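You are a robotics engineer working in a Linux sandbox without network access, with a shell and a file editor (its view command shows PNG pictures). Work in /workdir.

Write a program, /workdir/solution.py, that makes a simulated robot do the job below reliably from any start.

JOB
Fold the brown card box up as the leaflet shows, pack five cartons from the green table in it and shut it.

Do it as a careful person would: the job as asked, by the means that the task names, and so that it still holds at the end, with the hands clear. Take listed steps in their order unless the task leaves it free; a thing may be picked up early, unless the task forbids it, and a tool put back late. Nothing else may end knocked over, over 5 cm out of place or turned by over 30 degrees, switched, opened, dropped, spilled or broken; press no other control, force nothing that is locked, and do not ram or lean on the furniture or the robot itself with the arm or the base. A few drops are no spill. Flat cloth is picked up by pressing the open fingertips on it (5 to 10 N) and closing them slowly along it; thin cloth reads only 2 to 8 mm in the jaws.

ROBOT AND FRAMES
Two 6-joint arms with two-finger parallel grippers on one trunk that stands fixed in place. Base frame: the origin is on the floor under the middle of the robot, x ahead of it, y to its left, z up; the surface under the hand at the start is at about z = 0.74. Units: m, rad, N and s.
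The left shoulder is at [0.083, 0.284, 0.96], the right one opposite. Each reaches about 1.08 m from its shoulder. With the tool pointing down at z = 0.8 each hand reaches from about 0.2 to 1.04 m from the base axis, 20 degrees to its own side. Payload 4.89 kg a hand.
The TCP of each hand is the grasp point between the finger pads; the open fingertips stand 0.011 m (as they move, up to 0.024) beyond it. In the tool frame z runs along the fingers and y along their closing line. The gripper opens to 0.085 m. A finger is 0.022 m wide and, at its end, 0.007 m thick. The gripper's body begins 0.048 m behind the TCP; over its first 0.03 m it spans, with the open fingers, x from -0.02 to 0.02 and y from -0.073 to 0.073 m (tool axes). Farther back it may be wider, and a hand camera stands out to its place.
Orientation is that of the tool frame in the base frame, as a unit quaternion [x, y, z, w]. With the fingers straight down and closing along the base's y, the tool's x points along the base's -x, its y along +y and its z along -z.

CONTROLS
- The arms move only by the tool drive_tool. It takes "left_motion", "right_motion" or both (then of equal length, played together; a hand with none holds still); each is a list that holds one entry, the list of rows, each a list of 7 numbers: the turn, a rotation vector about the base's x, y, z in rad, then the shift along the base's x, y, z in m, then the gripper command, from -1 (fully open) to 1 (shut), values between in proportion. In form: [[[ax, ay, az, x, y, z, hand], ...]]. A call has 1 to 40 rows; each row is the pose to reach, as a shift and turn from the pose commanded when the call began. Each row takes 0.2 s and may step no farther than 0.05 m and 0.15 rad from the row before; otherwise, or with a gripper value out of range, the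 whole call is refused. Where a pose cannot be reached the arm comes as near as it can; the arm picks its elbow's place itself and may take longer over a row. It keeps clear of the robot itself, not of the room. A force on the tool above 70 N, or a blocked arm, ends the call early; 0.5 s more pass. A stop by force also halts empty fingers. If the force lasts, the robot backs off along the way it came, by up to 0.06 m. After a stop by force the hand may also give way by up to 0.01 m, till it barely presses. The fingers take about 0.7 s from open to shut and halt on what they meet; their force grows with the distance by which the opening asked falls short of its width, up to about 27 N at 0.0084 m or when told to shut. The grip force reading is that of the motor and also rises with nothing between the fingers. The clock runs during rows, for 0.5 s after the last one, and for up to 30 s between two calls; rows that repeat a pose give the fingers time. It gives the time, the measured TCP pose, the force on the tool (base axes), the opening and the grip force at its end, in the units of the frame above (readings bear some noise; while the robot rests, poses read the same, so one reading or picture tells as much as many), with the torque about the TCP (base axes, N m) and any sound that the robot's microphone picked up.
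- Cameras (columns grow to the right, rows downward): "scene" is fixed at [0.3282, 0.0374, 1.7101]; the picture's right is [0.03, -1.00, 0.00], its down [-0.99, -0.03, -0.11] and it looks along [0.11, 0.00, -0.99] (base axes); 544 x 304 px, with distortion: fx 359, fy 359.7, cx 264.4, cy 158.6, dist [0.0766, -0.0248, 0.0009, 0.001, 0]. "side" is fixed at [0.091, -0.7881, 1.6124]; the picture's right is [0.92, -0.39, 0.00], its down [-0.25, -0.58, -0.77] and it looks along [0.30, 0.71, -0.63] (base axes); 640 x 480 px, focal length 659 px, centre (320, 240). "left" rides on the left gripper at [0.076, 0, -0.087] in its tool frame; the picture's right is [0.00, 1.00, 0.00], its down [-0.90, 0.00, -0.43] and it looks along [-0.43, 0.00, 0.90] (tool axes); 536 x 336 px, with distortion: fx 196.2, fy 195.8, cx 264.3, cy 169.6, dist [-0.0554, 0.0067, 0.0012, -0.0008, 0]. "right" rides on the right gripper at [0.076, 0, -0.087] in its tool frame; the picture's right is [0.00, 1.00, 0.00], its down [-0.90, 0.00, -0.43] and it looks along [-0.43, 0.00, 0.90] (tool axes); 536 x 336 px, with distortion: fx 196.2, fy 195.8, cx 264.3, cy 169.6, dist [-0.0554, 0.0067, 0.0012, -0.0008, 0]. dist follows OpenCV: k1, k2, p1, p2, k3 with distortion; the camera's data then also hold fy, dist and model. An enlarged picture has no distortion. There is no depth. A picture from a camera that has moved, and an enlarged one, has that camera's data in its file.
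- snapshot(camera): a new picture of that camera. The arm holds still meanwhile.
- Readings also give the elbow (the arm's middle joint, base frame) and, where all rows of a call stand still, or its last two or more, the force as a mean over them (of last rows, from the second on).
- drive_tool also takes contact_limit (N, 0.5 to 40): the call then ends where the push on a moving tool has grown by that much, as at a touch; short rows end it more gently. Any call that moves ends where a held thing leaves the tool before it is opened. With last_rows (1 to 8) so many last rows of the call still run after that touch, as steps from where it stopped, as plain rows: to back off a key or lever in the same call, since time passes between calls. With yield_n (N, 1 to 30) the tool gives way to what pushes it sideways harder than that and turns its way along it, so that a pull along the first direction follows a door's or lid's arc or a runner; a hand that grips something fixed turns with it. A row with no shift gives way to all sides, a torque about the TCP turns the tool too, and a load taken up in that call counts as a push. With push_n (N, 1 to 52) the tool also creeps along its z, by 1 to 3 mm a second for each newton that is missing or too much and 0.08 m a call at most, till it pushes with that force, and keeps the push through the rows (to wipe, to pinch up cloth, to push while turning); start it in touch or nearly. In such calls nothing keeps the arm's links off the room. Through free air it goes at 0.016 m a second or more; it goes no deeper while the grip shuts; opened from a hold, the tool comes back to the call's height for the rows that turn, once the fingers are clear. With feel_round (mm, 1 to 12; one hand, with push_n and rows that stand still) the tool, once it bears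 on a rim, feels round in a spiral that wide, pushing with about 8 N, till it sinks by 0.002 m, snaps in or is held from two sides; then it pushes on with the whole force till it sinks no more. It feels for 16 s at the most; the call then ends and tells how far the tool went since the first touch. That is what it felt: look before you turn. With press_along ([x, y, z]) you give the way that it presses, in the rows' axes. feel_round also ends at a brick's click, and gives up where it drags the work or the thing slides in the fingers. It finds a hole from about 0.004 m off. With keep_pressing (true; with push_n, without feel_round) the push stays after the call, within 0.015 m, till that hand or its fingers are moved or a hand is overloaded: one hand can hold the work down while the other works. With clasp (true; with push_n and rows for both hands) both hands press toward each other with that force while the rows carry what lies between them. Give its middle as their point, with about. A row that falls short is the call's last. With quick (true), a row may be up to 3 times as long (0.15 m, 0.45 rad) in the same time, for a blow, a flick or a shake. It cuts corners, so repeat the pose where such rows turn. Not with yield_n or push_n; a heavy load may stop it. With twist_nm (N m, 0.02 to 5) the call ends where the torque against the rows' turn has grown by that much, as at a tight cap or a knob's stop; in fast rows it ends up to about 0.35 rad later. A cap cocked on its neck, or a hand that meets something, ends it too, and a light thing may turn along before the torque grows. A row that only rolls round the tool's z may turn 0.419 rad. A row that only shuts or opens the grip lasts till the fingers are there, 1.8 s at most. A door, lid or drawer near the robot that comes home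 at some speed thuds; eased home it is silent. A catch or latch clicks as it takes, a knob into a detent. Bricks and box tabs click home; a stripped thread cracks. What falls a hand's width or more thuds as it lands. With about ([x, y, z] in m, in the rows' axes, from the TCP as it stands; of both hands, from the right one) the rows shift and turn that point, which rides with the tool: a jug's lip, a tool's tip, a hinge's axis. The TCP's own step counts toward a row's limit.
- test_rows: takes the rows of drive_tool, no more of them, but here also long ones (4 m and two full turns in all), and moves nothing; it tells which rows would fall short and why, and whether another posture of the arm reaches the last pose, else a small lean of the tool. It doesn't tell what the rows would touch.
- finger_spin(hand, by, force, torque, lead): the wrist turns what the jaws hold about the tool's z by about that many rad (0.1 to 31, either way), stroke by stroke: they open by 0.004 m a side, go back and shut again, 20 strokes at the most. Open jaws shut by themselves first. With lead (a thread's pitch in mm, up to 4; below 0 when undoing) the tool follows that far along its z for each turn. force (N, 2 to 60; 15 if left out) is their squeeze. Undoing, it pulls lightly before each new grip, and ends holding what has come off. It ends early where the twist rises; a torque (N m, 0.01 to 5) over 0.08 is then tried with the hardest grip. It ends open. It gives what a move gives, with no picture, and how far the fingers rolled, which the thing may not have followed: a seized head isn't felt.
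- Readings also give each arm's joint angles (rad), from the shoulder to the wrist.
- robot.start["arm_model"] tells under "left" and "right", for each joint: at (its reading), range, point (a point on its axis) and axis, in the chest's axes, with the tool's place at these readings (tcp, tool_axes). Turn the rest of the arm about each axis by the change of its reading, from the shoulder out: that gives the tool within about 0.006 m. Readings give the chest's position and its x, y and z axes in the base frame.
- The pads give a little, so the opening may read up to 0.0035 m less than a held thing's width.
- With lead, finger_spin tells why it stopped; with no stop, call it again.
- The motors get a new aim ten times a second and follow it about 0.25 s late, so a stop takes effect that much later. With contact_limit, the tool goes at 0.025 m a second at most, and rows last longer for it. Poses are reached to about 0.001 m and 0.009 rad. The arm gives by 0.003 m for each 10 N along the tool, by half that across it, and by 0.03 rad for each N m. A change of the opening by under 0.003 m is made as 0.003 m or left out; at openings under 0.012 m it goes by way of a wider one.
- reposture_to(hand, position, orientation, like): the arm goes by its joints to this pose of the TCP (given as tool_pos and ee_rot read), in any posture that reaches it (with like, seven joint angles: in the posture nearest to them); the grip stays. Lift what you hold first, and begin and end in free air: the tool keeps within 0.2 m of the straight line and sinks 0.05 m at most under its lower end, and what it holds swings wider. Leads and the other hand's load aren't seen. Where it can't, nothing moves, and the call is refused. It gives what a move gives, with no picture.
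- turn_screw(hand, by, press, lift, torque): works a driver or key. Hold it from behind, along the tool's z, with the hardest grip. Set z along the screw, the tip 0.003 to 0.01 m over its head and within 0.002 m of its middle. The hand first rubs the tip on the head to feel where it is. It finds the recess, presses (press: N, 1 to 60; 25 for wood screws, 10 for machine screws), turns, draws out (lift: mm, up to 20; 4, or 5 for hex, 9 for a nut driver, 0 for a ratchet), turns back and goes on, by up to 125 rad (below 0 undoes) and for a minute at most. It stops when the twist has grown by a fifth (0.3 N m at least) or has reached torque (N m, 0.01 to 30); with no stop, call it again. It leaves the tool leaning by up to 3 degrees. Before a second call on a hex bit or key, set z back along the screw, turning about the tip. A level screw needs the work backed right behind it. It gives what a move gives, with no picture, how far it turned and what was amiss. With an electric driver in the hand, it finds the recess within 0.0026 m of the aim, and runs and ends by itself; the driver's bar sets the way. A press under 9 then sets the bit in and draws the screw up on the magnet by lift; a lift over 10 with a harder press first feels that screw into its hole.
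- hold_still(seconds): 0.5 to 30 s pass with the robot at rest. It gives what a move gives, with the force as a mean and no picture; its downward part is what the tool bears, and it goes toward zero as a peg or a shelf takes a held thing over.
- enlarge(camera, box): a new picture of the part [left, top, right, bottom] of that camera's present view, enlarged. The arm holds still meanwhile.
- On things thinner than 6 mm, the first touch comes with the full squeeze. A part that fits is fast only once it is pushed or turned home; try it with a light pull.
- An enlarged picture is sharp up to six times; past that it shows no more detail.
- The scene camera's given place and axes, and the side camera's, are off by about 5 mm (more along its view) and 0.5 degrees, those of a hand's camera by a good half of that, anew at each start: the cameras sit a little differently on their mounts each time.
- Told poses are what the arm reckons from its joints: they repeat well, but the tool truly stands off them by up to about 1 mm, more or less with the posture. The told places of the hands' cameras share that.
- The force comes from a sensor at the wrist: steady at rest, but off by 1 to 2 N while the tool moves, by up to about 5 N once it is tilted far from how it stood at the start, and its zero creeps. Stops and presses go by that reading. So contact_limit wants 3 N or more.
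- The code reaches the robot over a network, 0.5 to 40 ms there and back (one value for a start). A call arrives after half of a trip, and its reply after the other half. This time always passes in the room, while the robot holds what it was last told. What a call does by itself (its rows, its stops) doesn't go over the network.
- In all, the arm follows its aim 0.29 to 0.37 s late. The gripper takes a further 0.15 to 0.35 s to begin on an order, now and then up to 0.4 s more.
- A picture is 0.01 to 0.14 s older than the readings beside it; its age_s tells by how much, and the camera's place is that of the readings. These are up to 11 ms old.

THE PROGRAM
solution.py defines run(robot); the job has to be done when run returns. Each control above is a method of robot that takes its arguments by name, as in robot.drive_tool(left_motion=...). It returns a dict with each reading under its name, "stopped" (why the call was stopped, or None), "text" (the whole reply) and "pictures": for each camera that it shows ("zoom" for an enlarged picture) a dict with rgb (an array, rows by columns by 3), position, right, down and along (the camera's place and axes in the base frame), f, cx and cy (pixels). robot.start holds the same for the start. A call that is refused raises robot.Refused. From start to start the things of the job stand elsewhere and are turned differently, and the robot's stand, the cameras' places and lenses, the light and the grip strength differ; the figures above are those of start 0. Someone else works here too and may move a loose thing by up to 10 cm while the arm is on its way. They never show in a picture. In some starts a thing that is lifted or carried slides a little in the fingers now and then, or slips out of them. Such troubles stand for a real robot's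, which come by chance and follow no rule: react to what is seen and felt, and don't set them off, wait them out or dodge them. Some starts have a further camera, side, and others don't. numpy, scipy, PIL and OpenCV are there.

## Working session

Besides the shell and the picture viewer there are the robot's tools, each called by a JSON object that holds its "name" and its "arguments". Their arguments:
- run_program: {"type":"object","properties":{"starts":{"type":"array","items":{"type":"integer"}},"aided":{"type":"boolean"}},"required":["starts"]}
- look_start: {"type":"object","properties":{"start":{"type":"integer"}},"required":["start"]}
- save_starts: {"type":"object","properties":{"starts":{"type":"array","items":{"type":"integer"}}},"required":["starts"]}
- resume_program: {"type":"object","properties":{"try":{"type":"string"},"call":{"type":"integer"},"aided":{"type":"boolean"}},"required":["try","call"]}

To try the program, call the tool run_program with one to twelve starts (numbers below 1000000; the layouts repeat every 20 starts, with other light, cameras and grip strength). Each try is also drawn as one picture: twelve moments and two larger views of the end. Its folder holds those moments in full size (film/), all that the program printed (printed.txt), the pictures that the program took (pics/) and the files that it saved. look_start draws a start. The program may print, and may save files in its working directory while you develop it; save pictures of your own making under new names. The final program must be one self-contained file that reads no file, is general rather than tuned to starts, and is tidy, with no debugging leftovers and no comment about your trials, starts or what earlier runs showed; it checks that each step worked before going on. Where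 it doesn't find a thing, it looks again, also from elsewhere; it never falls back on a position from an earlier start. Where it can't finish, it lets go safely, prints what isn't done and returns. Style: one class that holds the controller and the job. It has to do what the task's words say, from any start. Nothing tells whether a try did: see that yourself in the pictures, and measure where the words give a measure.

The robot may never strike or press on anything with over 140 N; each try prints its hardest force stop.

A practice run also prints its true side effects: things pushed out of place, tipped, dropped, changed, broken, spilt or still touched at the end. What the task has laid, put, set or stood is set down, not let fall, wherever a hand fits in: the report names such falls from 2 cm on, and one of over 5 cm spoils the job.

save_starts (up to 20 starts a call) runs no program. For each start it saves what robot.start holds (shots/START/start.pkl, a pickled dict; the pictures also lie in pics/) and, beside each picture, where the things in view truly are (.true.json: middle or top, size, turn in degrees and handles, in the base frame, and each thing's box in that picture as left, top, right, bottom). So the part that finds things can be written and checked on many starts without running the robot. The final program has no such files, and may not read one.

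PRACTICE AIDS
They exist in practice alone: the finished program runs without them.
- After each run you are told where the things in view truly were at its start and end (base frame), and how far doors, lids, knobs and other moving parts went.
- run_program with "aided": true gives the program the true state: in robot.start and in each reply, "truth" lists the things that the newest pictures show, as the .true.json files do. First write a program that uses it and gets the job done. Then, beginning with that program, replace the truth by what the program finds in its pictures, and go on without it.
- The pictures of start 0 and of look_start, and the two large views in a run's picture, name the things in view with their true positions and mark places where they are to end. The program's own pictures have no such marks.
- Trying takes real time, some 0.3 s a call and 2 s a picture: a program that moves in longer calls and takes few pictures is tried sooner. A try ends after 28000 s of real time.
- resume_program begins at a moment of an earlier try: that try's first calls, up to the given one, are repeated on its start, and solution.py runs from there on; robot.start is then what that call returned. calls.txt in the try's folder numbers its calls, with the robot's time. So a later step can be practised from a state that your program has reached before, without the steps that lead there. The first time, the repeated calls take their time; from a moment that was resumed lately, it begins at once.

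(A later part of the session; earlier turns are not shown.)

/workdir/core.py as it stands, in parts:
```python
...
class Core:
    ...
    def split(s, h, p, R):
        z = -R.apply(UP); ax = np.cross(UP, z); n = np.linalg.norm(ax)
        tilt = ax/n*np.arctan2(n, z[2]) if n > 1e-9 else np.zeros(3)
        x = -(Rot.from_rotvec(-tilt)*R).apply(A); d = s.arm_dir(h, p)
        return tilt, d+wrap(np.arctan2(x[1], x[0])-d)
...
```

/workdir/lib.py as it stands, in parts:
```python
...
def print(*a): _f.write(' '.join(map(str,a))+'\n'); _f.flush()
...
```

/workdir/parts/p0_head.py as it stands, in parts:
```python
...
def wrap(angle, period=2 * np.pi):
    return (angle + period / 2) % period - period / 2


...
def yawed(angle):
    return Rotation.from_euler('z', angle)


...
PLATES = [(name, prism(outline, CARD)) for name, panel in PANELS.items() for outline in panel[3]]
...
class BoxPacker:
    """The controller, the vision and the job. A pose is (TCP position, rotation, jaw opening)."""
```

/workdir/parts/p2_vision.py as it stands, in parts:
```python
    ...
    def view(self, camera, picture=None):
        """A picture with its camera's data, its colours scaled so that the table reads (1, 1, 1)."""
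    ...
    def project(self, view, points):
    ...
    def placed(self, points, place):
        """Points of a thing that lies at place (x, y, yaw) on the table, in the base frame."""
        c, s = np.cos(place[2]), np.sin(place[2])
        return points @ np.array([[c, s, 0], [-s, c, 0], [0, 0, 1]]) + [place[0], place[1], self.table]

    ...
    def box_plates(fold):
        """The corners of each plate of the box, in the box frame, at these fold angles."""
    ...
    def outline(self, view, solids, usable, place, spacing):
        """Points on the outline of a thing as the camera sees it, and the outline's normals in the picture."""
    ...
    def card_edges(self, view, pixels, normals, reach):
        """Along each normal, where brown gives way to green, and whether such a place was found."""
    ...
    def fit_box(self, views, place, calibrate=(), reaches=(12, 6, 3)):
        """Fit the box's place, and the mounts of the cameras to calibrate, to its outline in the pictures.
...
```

```bash
cd /workdir; ls runs | tail; ./lg 035_start2 | cut -c1-260 | head -150
```

```text
030_start14
031_start14
032_start14
033_start14
034_start11
034_start12
034_start17
034_start7
035_start14
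035_start2
== <lambda> at call 0
   fit v3 ['s'] share 0.95 moved 2.1 err [-7.5 3.6] 0.38 tilt 0  (0.1s)
== calibrate at call 4
   fit v6 ['s'] share 0.95 moved 2.0 err [-7.5 3.6] 0.37 tilt 0  (0.1s)
   fit v7 ['l'] share 0.39 moved 11.1 err [3.2 1.3] 1.01 tilt 0  (0.1s)
!! FAILED the box has moved
#11 t=12 retreat:280 |l [-0 -1 112] F[-0 1 -1] w12.1 |r [-492 259 223] F[-0 -0 0] w85.1
#12 t=14 retreat:281 |l [0 -0 150] F[-1 -0 -1] w12.1 |r [-492 259 223] F[0 -0 0] w85.1
   fit v10 ['s'] share 0.95 moved 2.1 err [-7.5 3.6] 0.38 tilt 0  (0.1s)
   fit v11 ['l'] share 0.40 moved 11.0 err [3.2 1.3] 1.00 tilt 0  (0.1s)
!! FAILED the box has moved
#19 t=24 retreat:280 |l [0 0 113] F[-0 0 -0] w12.1 |r [-493 258 223] F[-0 0 0] w85.1
#20 t=26 retreat:281 |l [-0 0 151] F[-0 0 -0] w12.1 |r [-493 258 223] F[-0 0 0] w85.1
   fit v14 ['s'] share 0.95 moved 2.1 err [-7.5 3.7] 0.32 tilt 0  (0.1s)
   fit v15 ['l'] share 0.41 moved 10.6 err [2.9 1.9] 0.80 tilt 0  (0.1s)
#28 t=39 feel_table:548 |l [0 -1 3] e[0.3 -0.9 20.8] F[0 0 0] w0.0 STOP stopped in row 13 (left hand): the force on the tool changed by as much as was asked; the commanded pose now lies on the row's line, as far along as the tool got
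#29 t=41 feel_table:551 |l [0 -1 3] e[0.0 0.0 1.9] F[1 1 5] w0.0
   fit v22 ['l', 'l', 'l', 'r', 'r', 'r', 's'] share 0.94 moved 2.6 err [1.2 -0.1] 0.42 tilt 0  (0.9s)
   mounts [-2.0 -0.9 -6.6][0.24 -0.34 0.00] [1.3 0.1 5.6][-0.10 -0.09 -0.30] [0.3 0.9 -4.6][0.33 0.40 -0.24] table 739.92
   fit v22 ['l'] share 0.96 moved 0.4 err [0.8 -0.3] 0.41 tilt 0  (0.0s)
   fit v22 ['l'] share 0.87 moved 0.3 err [0.8 -0.0] 0.41 tilt 0  (0.0s)
   fit v22 ['l'] share 0.96 moved 0.5 err [0.9 -0.5] 0.42 tilt 0  (0.0s)
   fit v22 ['r'] share 0.93 moved 0.2 err [1.4 -0.2] 0.41 tilt 0  (0.0s)
   fit v22 ['r'] share 0.94 moved 0.5 err [1.6 0.2] 0.43 tilt 0  (0.0s)
   fit v22 ['r'] share 0.92 moved 0.5 err [1.5 0.3] 0.41 tilt 0  (0.0s)
   fit v22 ['s'] share 0.94 moved 0.0 err [1.2 -0.0] 0.43 tilt 0  (0.0s)
== arrange at call 44
   fit v25 ['s'] share 0.94 moved 0.5 err [1.1 -0.1] 0.42 tilt 0  (0.1s)
   cartons [586 362] [462 254] [530 -158] [516 -240] [644 286] edge 308.0 work None
#50 t=86 pick_carton:897 |l [177 -100 70] F[-0 -0 0] w46.0
   carton v26 score 0.81 at [645 285] moved [1.0 -1.0] err [0.0 0.0] 0 z 0.751 tilt 0
#53 t=89 pick_carton:902 |l [176 -101 10] F[-0 0 -0] w22.9
#56 t=95 let_go:910 |l [314 -119 11] F[-0 0 0] w40.5
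#57 t=97 let_go:911 |l [314 -119 71] F[-0 0 -1] w40.5
#59 t=101 pick_carton:897 |l [182 85 70] F[-0 0 0] w46.4
   carton v27 score 0.80 at [461 255] moved [-1.0 1.0] err [0.1 1.0] 1 z 0.751 tilt 0
#62 t=105 pick_carton:902 |l [183 86 10] F[-0 0 -0] w22.9
#64 t=108 descend:265<clear_away |l [251 94 12] e[0.0 0.7 1.5] F[0 2 6] w22.9
#65 t=110 let_go:910 |l [251 94 13] e[0.0 0.7 1.5] F[-0 0 0] w40.5
#66 t=112 let_go:911 |l [250 94 71] F[-0 0 -1] w40.5
#68 t=116 pick_carton:897 |r [-313 127 71] F[-0 0 0] w46.4
   carton v28 score 0.81 at [516 -241] moved [0.0 -1.0] err [0.3 0.9] 0 z 0.751 tilt 0
#71 t=120 pick_carton:902 |r [-314 127 10] F[-0 0 0] w22.9
#74 t=126 let_go:910 |r [-372 139 12] F[0 -0 1] w40.5
#75 t=127 let_go:911 |r [-372 139 72] F[-0 0 0] w40.5
#77 t=131 pick_carton:897 |r [-235 98 71] F[0 -0 0] w46.0
   carton v29 score 0.81 at [530 -157] moved [0.0 1.0] err [0.7 0.7] 1 z 0.751 tilt 0
#80 t=135 pick_carton:902 |r [-234 98 10] F[0 0 0] w22.9
#83 t=141 let_go:910 |r [-381 35 12] F[0 0 0] w40.5
#84 t=143 let_go:911 |r [-381 35 72] F[0 -0 -0] w40.5
== sides at call 84
   fit v31 ['r', 'l'] share 0.92 moved 0.4 err [1.1 -0.4] 0.32 tilt 0  (0.1s)
#89 t=150 press:271 |r [-32 -1 3] e[0.2 -0.5 13.5] F[-4 9 30] w0.0
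#90 t=152 catch_edge:613 |l [97 1 3] e[2.1 0.8 1.3] F[6 -0 4] w85.6 |r F[-3 8 30]
#91 t=154 catch_edge:619 |l [97 1 3] e[4.0 0.7 1.1] F[12 1 3] w85.6 |r F[-4 8 30]
#92 t=158 catch_edge:622 |l [94 1 19] e[3.2 0.9 -0.0] F[10 0 1] w85.6 |r F[-4 8 30]
#93 t=161 catch_edge:623 |l [103 1 6] F[-1 0 -0] w85.1 |r F[-4 7 30]
#94 t=162 raise_panel:635 |l [96 1 3] e[3.4 0.8 -0.1] F[11 1 2] w85.6 |r F[-4 7 30]
#95 t=167 raise_panel:636 |l [81 1 34] e[2.2 1.0 1.2] F[7 -1 3] w85.6 |r F[-5 7 30]
#96 t=170 raise_panel:637 |l [78 1 24] F[3 -1 1] w55.7 |r F[-4 6 30]
#97 t=172 raise_panel:638 |l [98 0 60] F[-0 0 -1] w55.2 |r F[-4 6 29]
#98 t=174 fold_panel:662 |l [156 1 53] F[0 0 -0] w0.0 |r F[-4 6 29]
#99 t=176 fold_panel:663 |l [156 0 4] F[-0 0 0] w0.0 |r F[-4 6 30]
#100 t=183 fold_panel:665 |l [71 1 21] e[2.5 1.3 4.1] F[10 3 11] w0.0 |r F[-4 5 29]
#102 t=195 fold_panel:670 |l [116 1 53] F[-1 -0 0] w0.0 |r F[-4 5 29]
   fit v33 ['l', 'r'] share 0.87 moved 0.6 err [0.7 0.3] 0.19 tilt 0 rbe=-16 rfe=-16 rs=88 (0.1s)
#108 t=204 press:271 |l [32 0 3] e[0.3 0.4 13.6] F[2 8 35] w0.0
#109 t=206 catch_edge:613 |l F[2 7 34] |r [-98 0 3] e[-3.1 0.3 1.4] F[-9 0 2] w85.6
#110 t=207 catch_edge:619 |l F[3 7 35] |r [-98 0 3] e[-4.1 0.3 1.2] F[-11 -0 2] w85.6
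#111 t=211 catch_edge:622 |l F[3 7 34] |r [-94 0 19] e[-3.2 0.4 0.5] F[-10 -0 0] w85.6
#112 t=214 catch_edge:623 |l F[3 6 34] |r [-103 -0 7] F[0 0 0] w85.1
#113 t=216 raise_panel:635 |l F[3 6 34] |r [-98 0 3] e[-3.8 0.1 0.2] F[-12 2 1] w85.6
#114 t=220 raise_panel:636 |l F[3 6 34] |r [-82 -0 34] e[-1.9 0.0 1.5] F[-6 1 2] w85.6
#115 t=224 raise_panel:637 |l F[3 5 34] |r [-80 -0 25] e[-0.8 -0.3 1.3] F[-3 -1 2] w55.7
#116 t=226 raise_panel:638 |l F[3 5 34] |r [-98 -0 60] F[-0 0 0] w55.2
#117 t=228 fold_panel:662 |l F[3 5 34] |r [-156 -1 54] F[-0 0 0] w0.0
#118 t=230 fold_panel:663 |l F[2 5 34] |r [-156 -0 4] F[0 -0 1] w0.0
#119 t=237 fold_panel:665 |l F[3 4 33] |r [-72 -1 21] e[-3.1 -0.7 4.5] F[-11 4 9] w0.0
#121 t=249 fold_panel:670 |l F[3 4 34] |r [-116 -0 53] F[0 1 -0] w0.0
   fit v34 ['l'] share 0.93 moved 0.1 err [0.6 0.4] 0.22 tilt 0 lfe=-17 ls=88 rbe=-16 rfe=-16 rs=88 (0.1s)
   measure {('side', 1): 91.0, ('side', -1): 90.0} err [0.6 0.4] 0.22 tilt 0 lfe=-17 ls=88 rbe=-16 rfe=-16 rs=88
== arrange at call 125
   fit v37 ['s'] share 0.88 moved 0.8 err [1.2 0.2] 0.42 tilt 0 rbe=-16 rfe=-16 rs=88 (0.1s)
   cartons [586 362] [440 320] [636 426] [620 -286] [516 -300] edge 308.0 work [500.          40.           3.14159265]
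   fit v38 ['r'] share 0.72 moved 1.3 err [-0.1 0.6] 0.04 tilt 0 lbe=-17 lfe=-17 ls=88 rs=88 (0.1s)
#134 t=273 drag_box:991 |r [-97 -0 24] F[-0 -0 0] w2.9
#135 t=278 drag_box:993 |r [-54 -7 24] F[-0 0 0] w2.9
#136 t=280 drag_box:995 |r [-97 -0 24] F[-0 -0 0] w20.0
#137 t=281 drag_box:996 |r [-97 -0 84] F[-0 0 -0] w20.0
== ears at call 137
   fit v40 ['r', 'l'] share 0.88 moved 1.2 err [0.6 -2.5] 0.30 tilt 0 lbe=-17 ls=88 rbe=-16 rfe=-16 rs=87 (0.1s)
#142 t=289 press:271 |r [-1 77 7] e[-1.1 -0.3 11.6] F[6 2 29] w85.6
#143 t=294 fold_ears:705 |l [59 -31 11] F[-0 -1 1] w0.0 |r F[6 2 29]
#145 t=304 fold_ears:708 |l [67 -82 12] F[-0 1 -1] w0.0 |r F[5 2 29]
#148 t=314 fold_ears:705 |l [-57 -31 11] F[0 -0 -0] w0.0 |r F[3 1 29]
#150 t=324 fold_ears:708 |l [-65 -82 12] F[1 0 1] w0.0 |r F[3 1 29]
   fit v42 ['l', 'r'] share 0.92 moved 1.7 err [0.4 -1.1] 0.26 tilt 0 lfe=77 ls=86 rbe=-16 rfe=79 rs=86 (0.1s)
#156 t=333 press:271 |l [0 -77 7] e[0.2 0.3 11.5] F[7 1 33] w85.6
#157 t=338 fold_ears:705 |l F[6 1 33] |r [65 21 12] F[-0 0 0] w0.0
#159 t=348 fold_ears:708 |l F[6 1 33] |r [66 82 13] F[-1 1 1] w0.0
#162 t=358 fold_ears:705 |l F[6 1 33] |r [-66 21 11] F[-0 1 1] w0.0
#164 t=368 fold_ears:708 |l F[6 1 33] |r [-66 82 12] F[1 0 0] w0.0
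   fit v43 ['l'] share 0.85 moved 0.2 err [0.4 -0.9] 0.30 tilt 0 lbe=89 lfe=77 ls=82 rbe=88 rfe=79 rs=83 (0.1s)
   measure {('ear', 1, 1): 87.0, ('ear', 1, -1): 78.0, ('ear', -1, 1): 87.0, ('ear', -1, -1): 72.0} err [0.4 -0.9] 0.30 tilt 0 lbe=89 lfe=77 ls=82 rbe=88 rfe=79 rs=83
== front at call 168
   fit v45 ['r', 'l'] share 0.69 moved 2.0 err [0.7 -2.8] 0.25 tilt 0 lbe=89 lfe=77 ls=82 rbe=88 rfe=79 rs=83 (0.1s)
!! FAILED the box has moved
#172 t=384 retreat:280 |l [101 -15 113] F[0 1 0] w12.1 |r [-0 40 118] F[1 1 0] w12.1
#173 t=387 retreat:281 |l [101 -15 150] F[1 1 0] w12.1 |r [-1 40 150] F[1 2 1] w12.1
   fit v48 ['s'] share 0.98 moved 0.9 err [0.7 -1.0] 0.35 tilt 0 lfe=77 rfe=79 (0.1s)
   cartons [586 362] [440 320] [634 426] [516 -300] [620 -286] edge 308.0 work [500.          40.           3.14159265]
   fit v50 ['r', 'l'] share 0.67 moved 1.6 err [0.5 -2.6] 0.28 tilt 0 lbe=89 lfe=77 ls=82 rbe=88 rfe=79 rs=83 (0.1s)
!! FAILED the box has moved
#181 t=398 retreat:280 |l [100 -15 114] F[0 1 0] w12.1 |r [-0 40 118] F[1 2 1] w12.1
#182 t=401 retreat:281 |l [100 -15 150] F[0 0 0] w12.1 |r [0 40 149] F[1 1 0] w12.1
   fit v53 ['s'] share 0.98 moved 0.8 err [0.7 -0.9] 0.31 tilt 0 lfe=77 rfe=79 (0.1s)
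   cartons [440 320] [586 362] [638 426] [620 -286] [516 -300] edge 308.0 work [500.          40.           3.14159265]
   fit v55 ['r', 'l'] share 0.68 moved 1.6 err [0.5 -2.7] 0.28 tilt 0 lbe=89 lfe=77 ls=82 rbe=88 rfe=79 rs=83 (0.1s)
!! FAILED the box has moved
#190 t=412 retreat:280 |l [100 -15 114] F[0 0 -0] w12.1 |r [0 40 117] F[1 2 1] w12.1
#191 t=415 retreat:281 |l [100 -15 150] F[0 1 -0] w12.1 |r [0 40 150] F[1 2 1] w12.1
   fit v58 ['s'] share 0.98 moved 0.9 err [0.7 -1.0] 0.36 tilt 0 lfe=77 rfe=79 (0.1s)
   cartons [582 364] [440 320] [636 426] [620 -286] [516 -300] edge 308.0 work [500.          40.           3.14159265]
   fit v60 ['r', 'l'] share 0.68 moved 1.8 err [0.7 -2.9] 0.24 tilt 0 lbe=89 lfe=77 ls=82 rbe=88 rfe=79 rs=83 (0.1s)
!! FAILED the box has moved
#199 t=427 retreat:280 |l [100 -15 113] F[0 0 0] w12.1 |r [0 40 117] F[1 2 1] w12.1
#200 t=429 retreat:281 |l [100 -15 150] F[0 0 0] w12.1 |r [0 40 150] F[1 2 1] w12.1
```

```bash
cd /workdir && ls runs/035_start14 runs/035_start14/* | head -120; cat vt1.py | head -40
```

```text
runs/035_start14/calls.txt
runs/035_start14/film.png
runs/035_start14/log.txt
runs/035_start14/printed.txt
runs/035_start14/solution.py
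runs/035_start14/state_<lambda>_0.pkl
runs/035_start14/state_arrange_108.pkl
runs/035_start14/state_arrange_28.pkl
runs/035_start14/state_calibrate_4.pkl
runs/035_start14/state_ears_142.pkl
runs/035_start14/state_front_173.pkl
runs/035_start14/state_lid_panels_216.pkl
runs/035_start14/state_sides_68.pkl
runs/035_start14/v001.pkl
runs/035_start14/v002.pkl
runs/035_start14/v003.pkl
runs/035_start14/v004.pkl
runs/035_start14/v005.pkl
runs/035_start14/v006.pkl
runs/035_start14/v007.pkl
runs/035_start14/v008.pkl
runs/035_start14/v009.pkl
runs/035_start14/v010.pkl
runs/035_start14/v011.pkl
runs/035_start14/v012.pkl
runs/035_start14/v013.pkl
runs/035_start14/v014.pkl
runs/035_start14/v015.pkl
runs/035_start14/v016.pkl
runs/035_start14/v017.pkl
runs/035_start14/v018.pkl
runs/035_start14/v019.pkl
runs/035_start14/v020.pkl
runs/035_start14/v021.pkl
runs/035_start14/v022.pkl
runs/035_start14/v023.pkl
runs/035_start14/v024.pkl
runs/035_start14/v025.pkl
runs/035_start14/v026.pkl
runs/035_start14/v027.pkl
runs/035_start14/v028.pkl
runs/035_start14/v029.pkl
runs/035_start14/v030.pkl
runs/035_start14/v031.pkl
runs/035_start14/v032.pkl
runs/035_start14/v033.pkl
runs/035_start14/v034.pkl
runs/035_start14/v035.pkl
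runs/035_start14/v036.pkl
runs/035_start14/v037.pkl
runs/035_start14/v038.pkl
runs/035_start14/v039.pkl
runs/035_start14/v040.pkl
runs/035_start14/v041.pkl
runs/035_start14/v042.pkl
runs/035_start14/v043.pkl
runs/035_start14/v044.pkl
runs/035_start14/v045.pkl
runs/035_start14/v046.pkl
runs/035_start14/v047.pkl
runs/035_start14/v048.pkl
runs/035_start14/v049.pkl
runs/035_start14/v050.pkl
runs/035_start14/v051.pkl
runs/035_start14/v052.pkl
runs/035_start14/v053.pkl
runs/035_start14/v054.pkl
runs/035_start14/v055.pkl
runs/035_start14/v056.pkl
runs/035_start14/v057.pkl
runs/035_start14/v058.pkl
runs/035_start14/v059.pkl
runs/035_start14/v060.pkl
runs/035_start14/v061.pkl
runs/035_start14/v062.pkl
runs/035_start14/v063.pkl
runs/035_start14/v064.pkl
runs/035_start14/v065.pkl
runs/035_start14/v066.pkl
runs/035_start14/v067.pkl
runs/035_start14/v068.pkl

runs/035_start14:
calls.txt
film
film.png
log.txt
pics
printed.txt
solution.py
state_<lambda>_0.pkl
state_arrange_108.pkl
state_arrange_28.pkl
state_calibrate_4.pkl
state_ears_142.pkl
state_front_173.pkl
state_lid_panels_216.pkl
state_sides_68.pkl
v001.pkl
v002.pkl
v003.pkl
v004.pkl
v005.pkl
v006.pkl
v007.pkl
v008.pkl
v009.pkl
v010.pkl
v011.pkl
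v012.pkl
v013.pkl
v014.pkl
v015.pkl
v016.pkl
v017.pkl
v018.pkl
v019.pkl
v020.pkl
v021.pkl
v022.pkl
import pickle,json,glob,time,sys
exec(open('parts/p0_head.py').read()+open('parts/p2_vision.py').read())
def truth(n):
    return [t for f in glob.glob(f'shots/{n}/pics/*.true.json') for t in (lambda d:d if isinstance(d,list) else d.get('things',d))(json.load(open(f)))]
def mk():
    s=BoxPacker(); s.table=739.7; s.cast={c:np.array([68,85,60],'f') for c in ('scene','left','right','side')}; s.mount={c:np.zeros(6) for c in s.cast}; s.fold={}; s.springy=set(); s.place=np.array([500.,0,0]); return s
if __name__=='__main__':
  for n in range(20):
    st=pickle.load(open(f'shots/{n}/start.pkl','rb')); s=mk()
    b=[t for t in truth(n) if t['name']=='brown card box'][0]; T=np.r_[np.array(b['centre'][:2])*1e3,np.radians(b['yaw'])]
    o=f'{n:2d}'
    for c in ('scene','left','right'):
        t0=time.time(); v=s.view(c,st['pictures'][c]); p=s.search_box(v); t1=time.time(); q,sh=s.fit_box([v],p)
        e=lambda p:f'{p[0]-T[0]:5.1f} {p[1]-T[1]:5.1f} {np.degrees(wrap(p[2]-T[2])):6.1f}'
        o+=f' | {e(p)} > {e(q)} {sh:.2f}'
    print(o,f'{t1-t0:.1f} {time.time()-t1:.1f}')
```

```bash
cd /workdir && cat > off.py <<'EOF'
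import pickle, glob, sys, time
exec(''.join(open(f).read() for f in sorted(glob.glob('parts/p*.py'))))
def load(f):
    d=pickle.load(open(f,'rb')); s=BoxPacker.__new__(BoxPacker); s.__dict__.update(d['state']); s.mount=dict(s.mount)
    v=s.view(d['camera'],d['picture']); return s,v,d
def err(p,T):
    if T is None: return 'no truth'
    e=yawed(-T[2]).apply([*(p-T)[:2],0]); return f'{e[0]:5.1f} {e[1]:5.1f} {np.degrees(wrap(p[2]-T[2])):5.2f}'
def draw(s,v,place,k=2):
    im=cv2.resize(np.ascontiguousarray(v_rgb(v)),None,fx=k,fy=k,interpolation=cv2.INTER_CUBIC)
    solids=s.box_plates(s.fold); usable=[n not in s.springy for n,_ in PLATES]
    pts,nr=s.outline(v,solids,usable,place,4)
    px=s.project(v,s.placed(pts,place)); e,found,seen=s.card_edges(v,px,nr,3)
    for p,q,f,sn,n in zip(px,e,found,seen,nr):
        c=(0,255,0) if f and abs((p-q)@n)<1.5 else (255,255,0) if f else (255,0,0) if sn else (0,0,255)
        cv2.circle(im,tuple(int(x) for x in (p+.5)*k),1,c,-1)
    return im
def v_rgb(v): return np.clip(v['rgb']*[90,115,80],0,255).astype(np.uint8)
def sheet(ims,cols,out='m1.png'):
    h=max(i.shape[0] for i in ims); w=max(i.shape[1] for i in ims); rows=-(-len(ims)//cols)
    M=np.zeros((rows*h,cols*w,3),np.uint8)
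    for i,im in enumerate(ims): M[i//cols*h:i//cols*h+im.shape[0],i%cols*w:i%cols*w+im.shape[1]]=im
    cv2.imwrite(out,M[...,::-1])
EOF
cat > ot1.py <<'EOF'
exec(open('off.py').read())
for r in ('035_start14','035_start2'):
  for f in sorted(glob.glob(f'runs/{r}/v*.pkl')):
    s,v,d=load(f)
    if d['by'][0] in('survey','<listcomp>') and 'survey' in d['by']: continue
    if 'pick_carton' in d['by']: continue
    p,sh=s.fit_box([v],s.place)
    print(f[5:],d['camera'],[b for b in d['by'] if b[0]!='<'][:2],f'{sh:.2f}',err(p,d['true_place']))
EOF
python3 ot1.py
```

```text
035_start14/v007.pkl right ['approach', 'feel_table'] 0.83   0.4  -2.0 -0.08
035_start14/v008.pkl right ['calibrate', 'attempt'] 0.90   0.1   0.2 -0.35
035_start14/v009.pkl right ['calibrate', 'attempt'] 0.91   0.6  -1.0  0.08
035_start14/v010.pkl right ['calibrate', 'attempt'] 0.89  -0.2  -2.0  0.08
035_start14/v011.pkl left ['calibrate', 'attempt'] 0.33   0.7   3.2  1.74
035_start14/v012.pkl left ['calibrate', 'attempt'] 0.42  -1.7  -7.9 -0.62
035_start14/v013.pkl left ['calibrate', 'attempt'] 0.28  -8.3   2.5 -0.60
035_start14/v014.pkl scene ['calibrate', 'attempt'] 0.95  -6.0  -7.8 -0.38
035_start14/v022.pkl left ['approach', 'fold_panel'] 0.80   0.1  -0.6 -0.24
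035_start14/v023.pkl right ['approach', 'fold_panel'] 0.88   0.4  -1.7 -0.22
035_start14/v024.pkl right ['approach', 'fold_panel'] 0.73  -0.2  -1.4 -0.16
035_start14/v025.pkl left ['approach', 'fold_panel'] 0.89  -0.4  -0.7 -0.27
035_start14/v026.pkl right ['overhead', 'sides'] 0.93  -0.0  -1.9 -0.11
035_start14/v030.pkl right ['approach', 'drag_box'] 0.63   0.6  -1.5 -0.12
035_start14/v034.pkl right ['approach', 'drag_box'] 0.63   0.6  -1.5 -0.13
035_start14/v038.pkl right ['approach', 'drag_box'] 0.71   0.7  -1.7 -0.15
035_start14/v042.pkl left ['approach', 'fold_ears'] 0.97  -0.4  -0.4 -0.16
035_start14/v043.pkl right ['approach', 'fold_ears'] 0.89  -1.6  -1.2  0.00
035_start14/v044.pkl right ['approach', 'fold_ears'] 0.93  -0.5   0.2 -0.08
035_start14/v045.pkl left ['approach', 'fold_ears'] 0.96  -0.6   1.2 -0.05
035_start14/v046.pkl right ['overhead', 'ears'] 0.88  -0.9   0.0  0.02
035_start14/v047.pkl left ['approach', 'fold_front'] 0.87   0.6  -1.7  0.31
035_start14/v048.pkl right ['approach', 'fold_front'] 0.55  -1.1   0.6  0.13
035_start14/v049.pkl right ['overhead', 'front'] 0.96  -0.6  -0.5  0.11
035_start14/v050.pkl right ['approach', 'fold_panel'] 0.92  -1.3   0.3 -0.21
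035_start14/v051.pkl left ['approach', 'fold_panel'] 0.61  -0.4   0.6 -0.17
035_start14/v052.pkl right ['approach', 'fold_panel'] 0.92  -0.8   0.1 -0.00
035_start14/v053.pkl left ['approach', 'fold_panel'] 0.64  -1.1   0.1 -0.28
035_start14/v054.pkl right ['approach', 'fold_panel'] 0.85  -0.6   0.4 -0.00
035_start14/v055.pkl left ['approach', 'fold_panel'] 0.73  -0.0   0.7 -0.05
035_start14/v056.pkl right ['overhead', 'lid_panels'] 0.51  -1.0   0.9  0.03
035_start14/v060.pkl right ['overhead', 'lid_panels'] 0.62  -1.0  -0.1  0.00
035_start14/v064.pkl right ['overhead', 'lid_panels'] 0.54  -1.5  -1.1 -0.32
035_start14/v068.pkl right ['overhead', 'lid_panels'] 0.52  -1.3   1.2 -0.14
035_start2/v007.pkl left ['approach', 'feel_table'] 0.39   3.2   1.3  1.01
035_start2/v011.pkl left ['approach', 'feel_table'] 0.40   3.2   1.3  1.00
035_start2/v015.pkl left ['approach', 'feel_table'] 0.41   2.9   1.9  0.80
035_start2/v016.pkl left ['calibrate', 'attempt'] 0.40   3.9  -0.6  1.06
035_start2/v017.pkl left ['calibrate', 'attempt'] 0.40  -3.0   3.4 -0.61
035_start2/v018.pkl left ['calibrate', 'attempt'] 0.42   0.2  -2.1 -0.45
035_start2/v019.pkl right ['calibrate', 'attempt'] 0.47   0.9  -0.6  0.70
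035_start2/v020.pkl right ['calibrate', 'attempt'] 0.58   5.0  -1.3  0.20
035_start2/v021.pkl right ['calibrate', 'attempt'] 0.54  -2.7  -0.5 -0.16
035_start2/v022.pkl scene ['calibrate', 'attempt'] 0.95  -7.5   3.5  0.39
035_start2/v030.pkl right ['approach', 'fold_panel'] 0.94   1.4  -0.1  0.34
035_start2/v031.pkl left ['approach', 'fold_panel'] 0.94   0.7  -0.7  0.31
035_start2/v032.pkl left ['approach', 'fold_panel'] 0.85   0.7   0.1  0.27
035_start2/v033.pkl right ['approach', 'fold_panel'] 0.88   0.8   0.4  0.13
035_start2/v034.pkl left ['overhead', 'sides'] 0.93   0.6   0.4  0.22
035_start2/v038.pkl right ['approach', 'drag_box'] 0.72  -0.1   0.6  0.04
035_start2/v039.pkl right ['approach', 'fold_ears'] 0.94   0.8  -2.3  0.34
035_start2/v040.pkl left ['approach', 'fold_ears'] 0.84  -0.3  -2.5  0.46
035_start2/v041.pkl left ['approach', 'fold_ears'] 0.91   0.2  -0.8  0.36
035_start2/v042.pkl right ['approach', 'fold_ears'] 0.89   1.4  -2.1  0.51
035_start2/v043.pkl left ['overhead', 'ears'] 0.85   0.4  -0.9  0.30
035_start2/v044.pkl right ['approach', 'fold_front'] 0.78   1.1  -3.9  0.63
035_start2/v045.pkl left ['approach', 'fold_front'] 0.58   0.8  -2.4  0.23
035_start2/v049.pkl right ['approach', 'fold_front'] 0.82   0.6  -3.2  0.35
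035_start2/v050.pkl left ['approach', 'fold_front'] 0.58   0.3  -1.9  0.30
035_start2/v054.pkl right ['approach', 'fold_front'] 0.78   0.4  -3.5  0.29
035_start2/v055.pkl left ['approach', 'fold_front'] 0.56   0.6  -2.0  0.24
035_start2/v059.pkl right ['approach', 'fold_front'] 0.78   1.3  -3.9  0.78
035_start2/v060.pkl left ['approach', 'fold_front'] 0.57   0.7  -2.4  0.25
```

```bash
cd /workdir && cat > ot2.py <<'EOF'
exec(open('off.py').read())
ims=[]
for f in sys.argv[1:]:
    r,n=f.split(':'); s,v,d=load(glob.glob(f'runs/{r}/v{int(n):03d}.pkl')[0]); p,sh=s.fit_box([v],s.place); print(f,round(sh,2),err(p,d['true_place'])); ims.append(draw(s,v,p))
sheet(ims,2)
EOF
python3 ot2.py 035_start14:30 035_start14:48 035_start14:51 035_start14:56 035_start2:44 035_start2:45
```

```text
035_start14:30 0.63   0.6  -1.5 -0.12
035_start14:48 0.55  -1.1   0.6  0.13
035_start14:51 0.61  -0.4   0.6 -0.17
035_start14:56 0.51  -1.0   0.9  0.03
035_start2:44 0.78   1.1  -3.9  0.63
035_start2:45 0.58   0.8  -2.4  0.23
```

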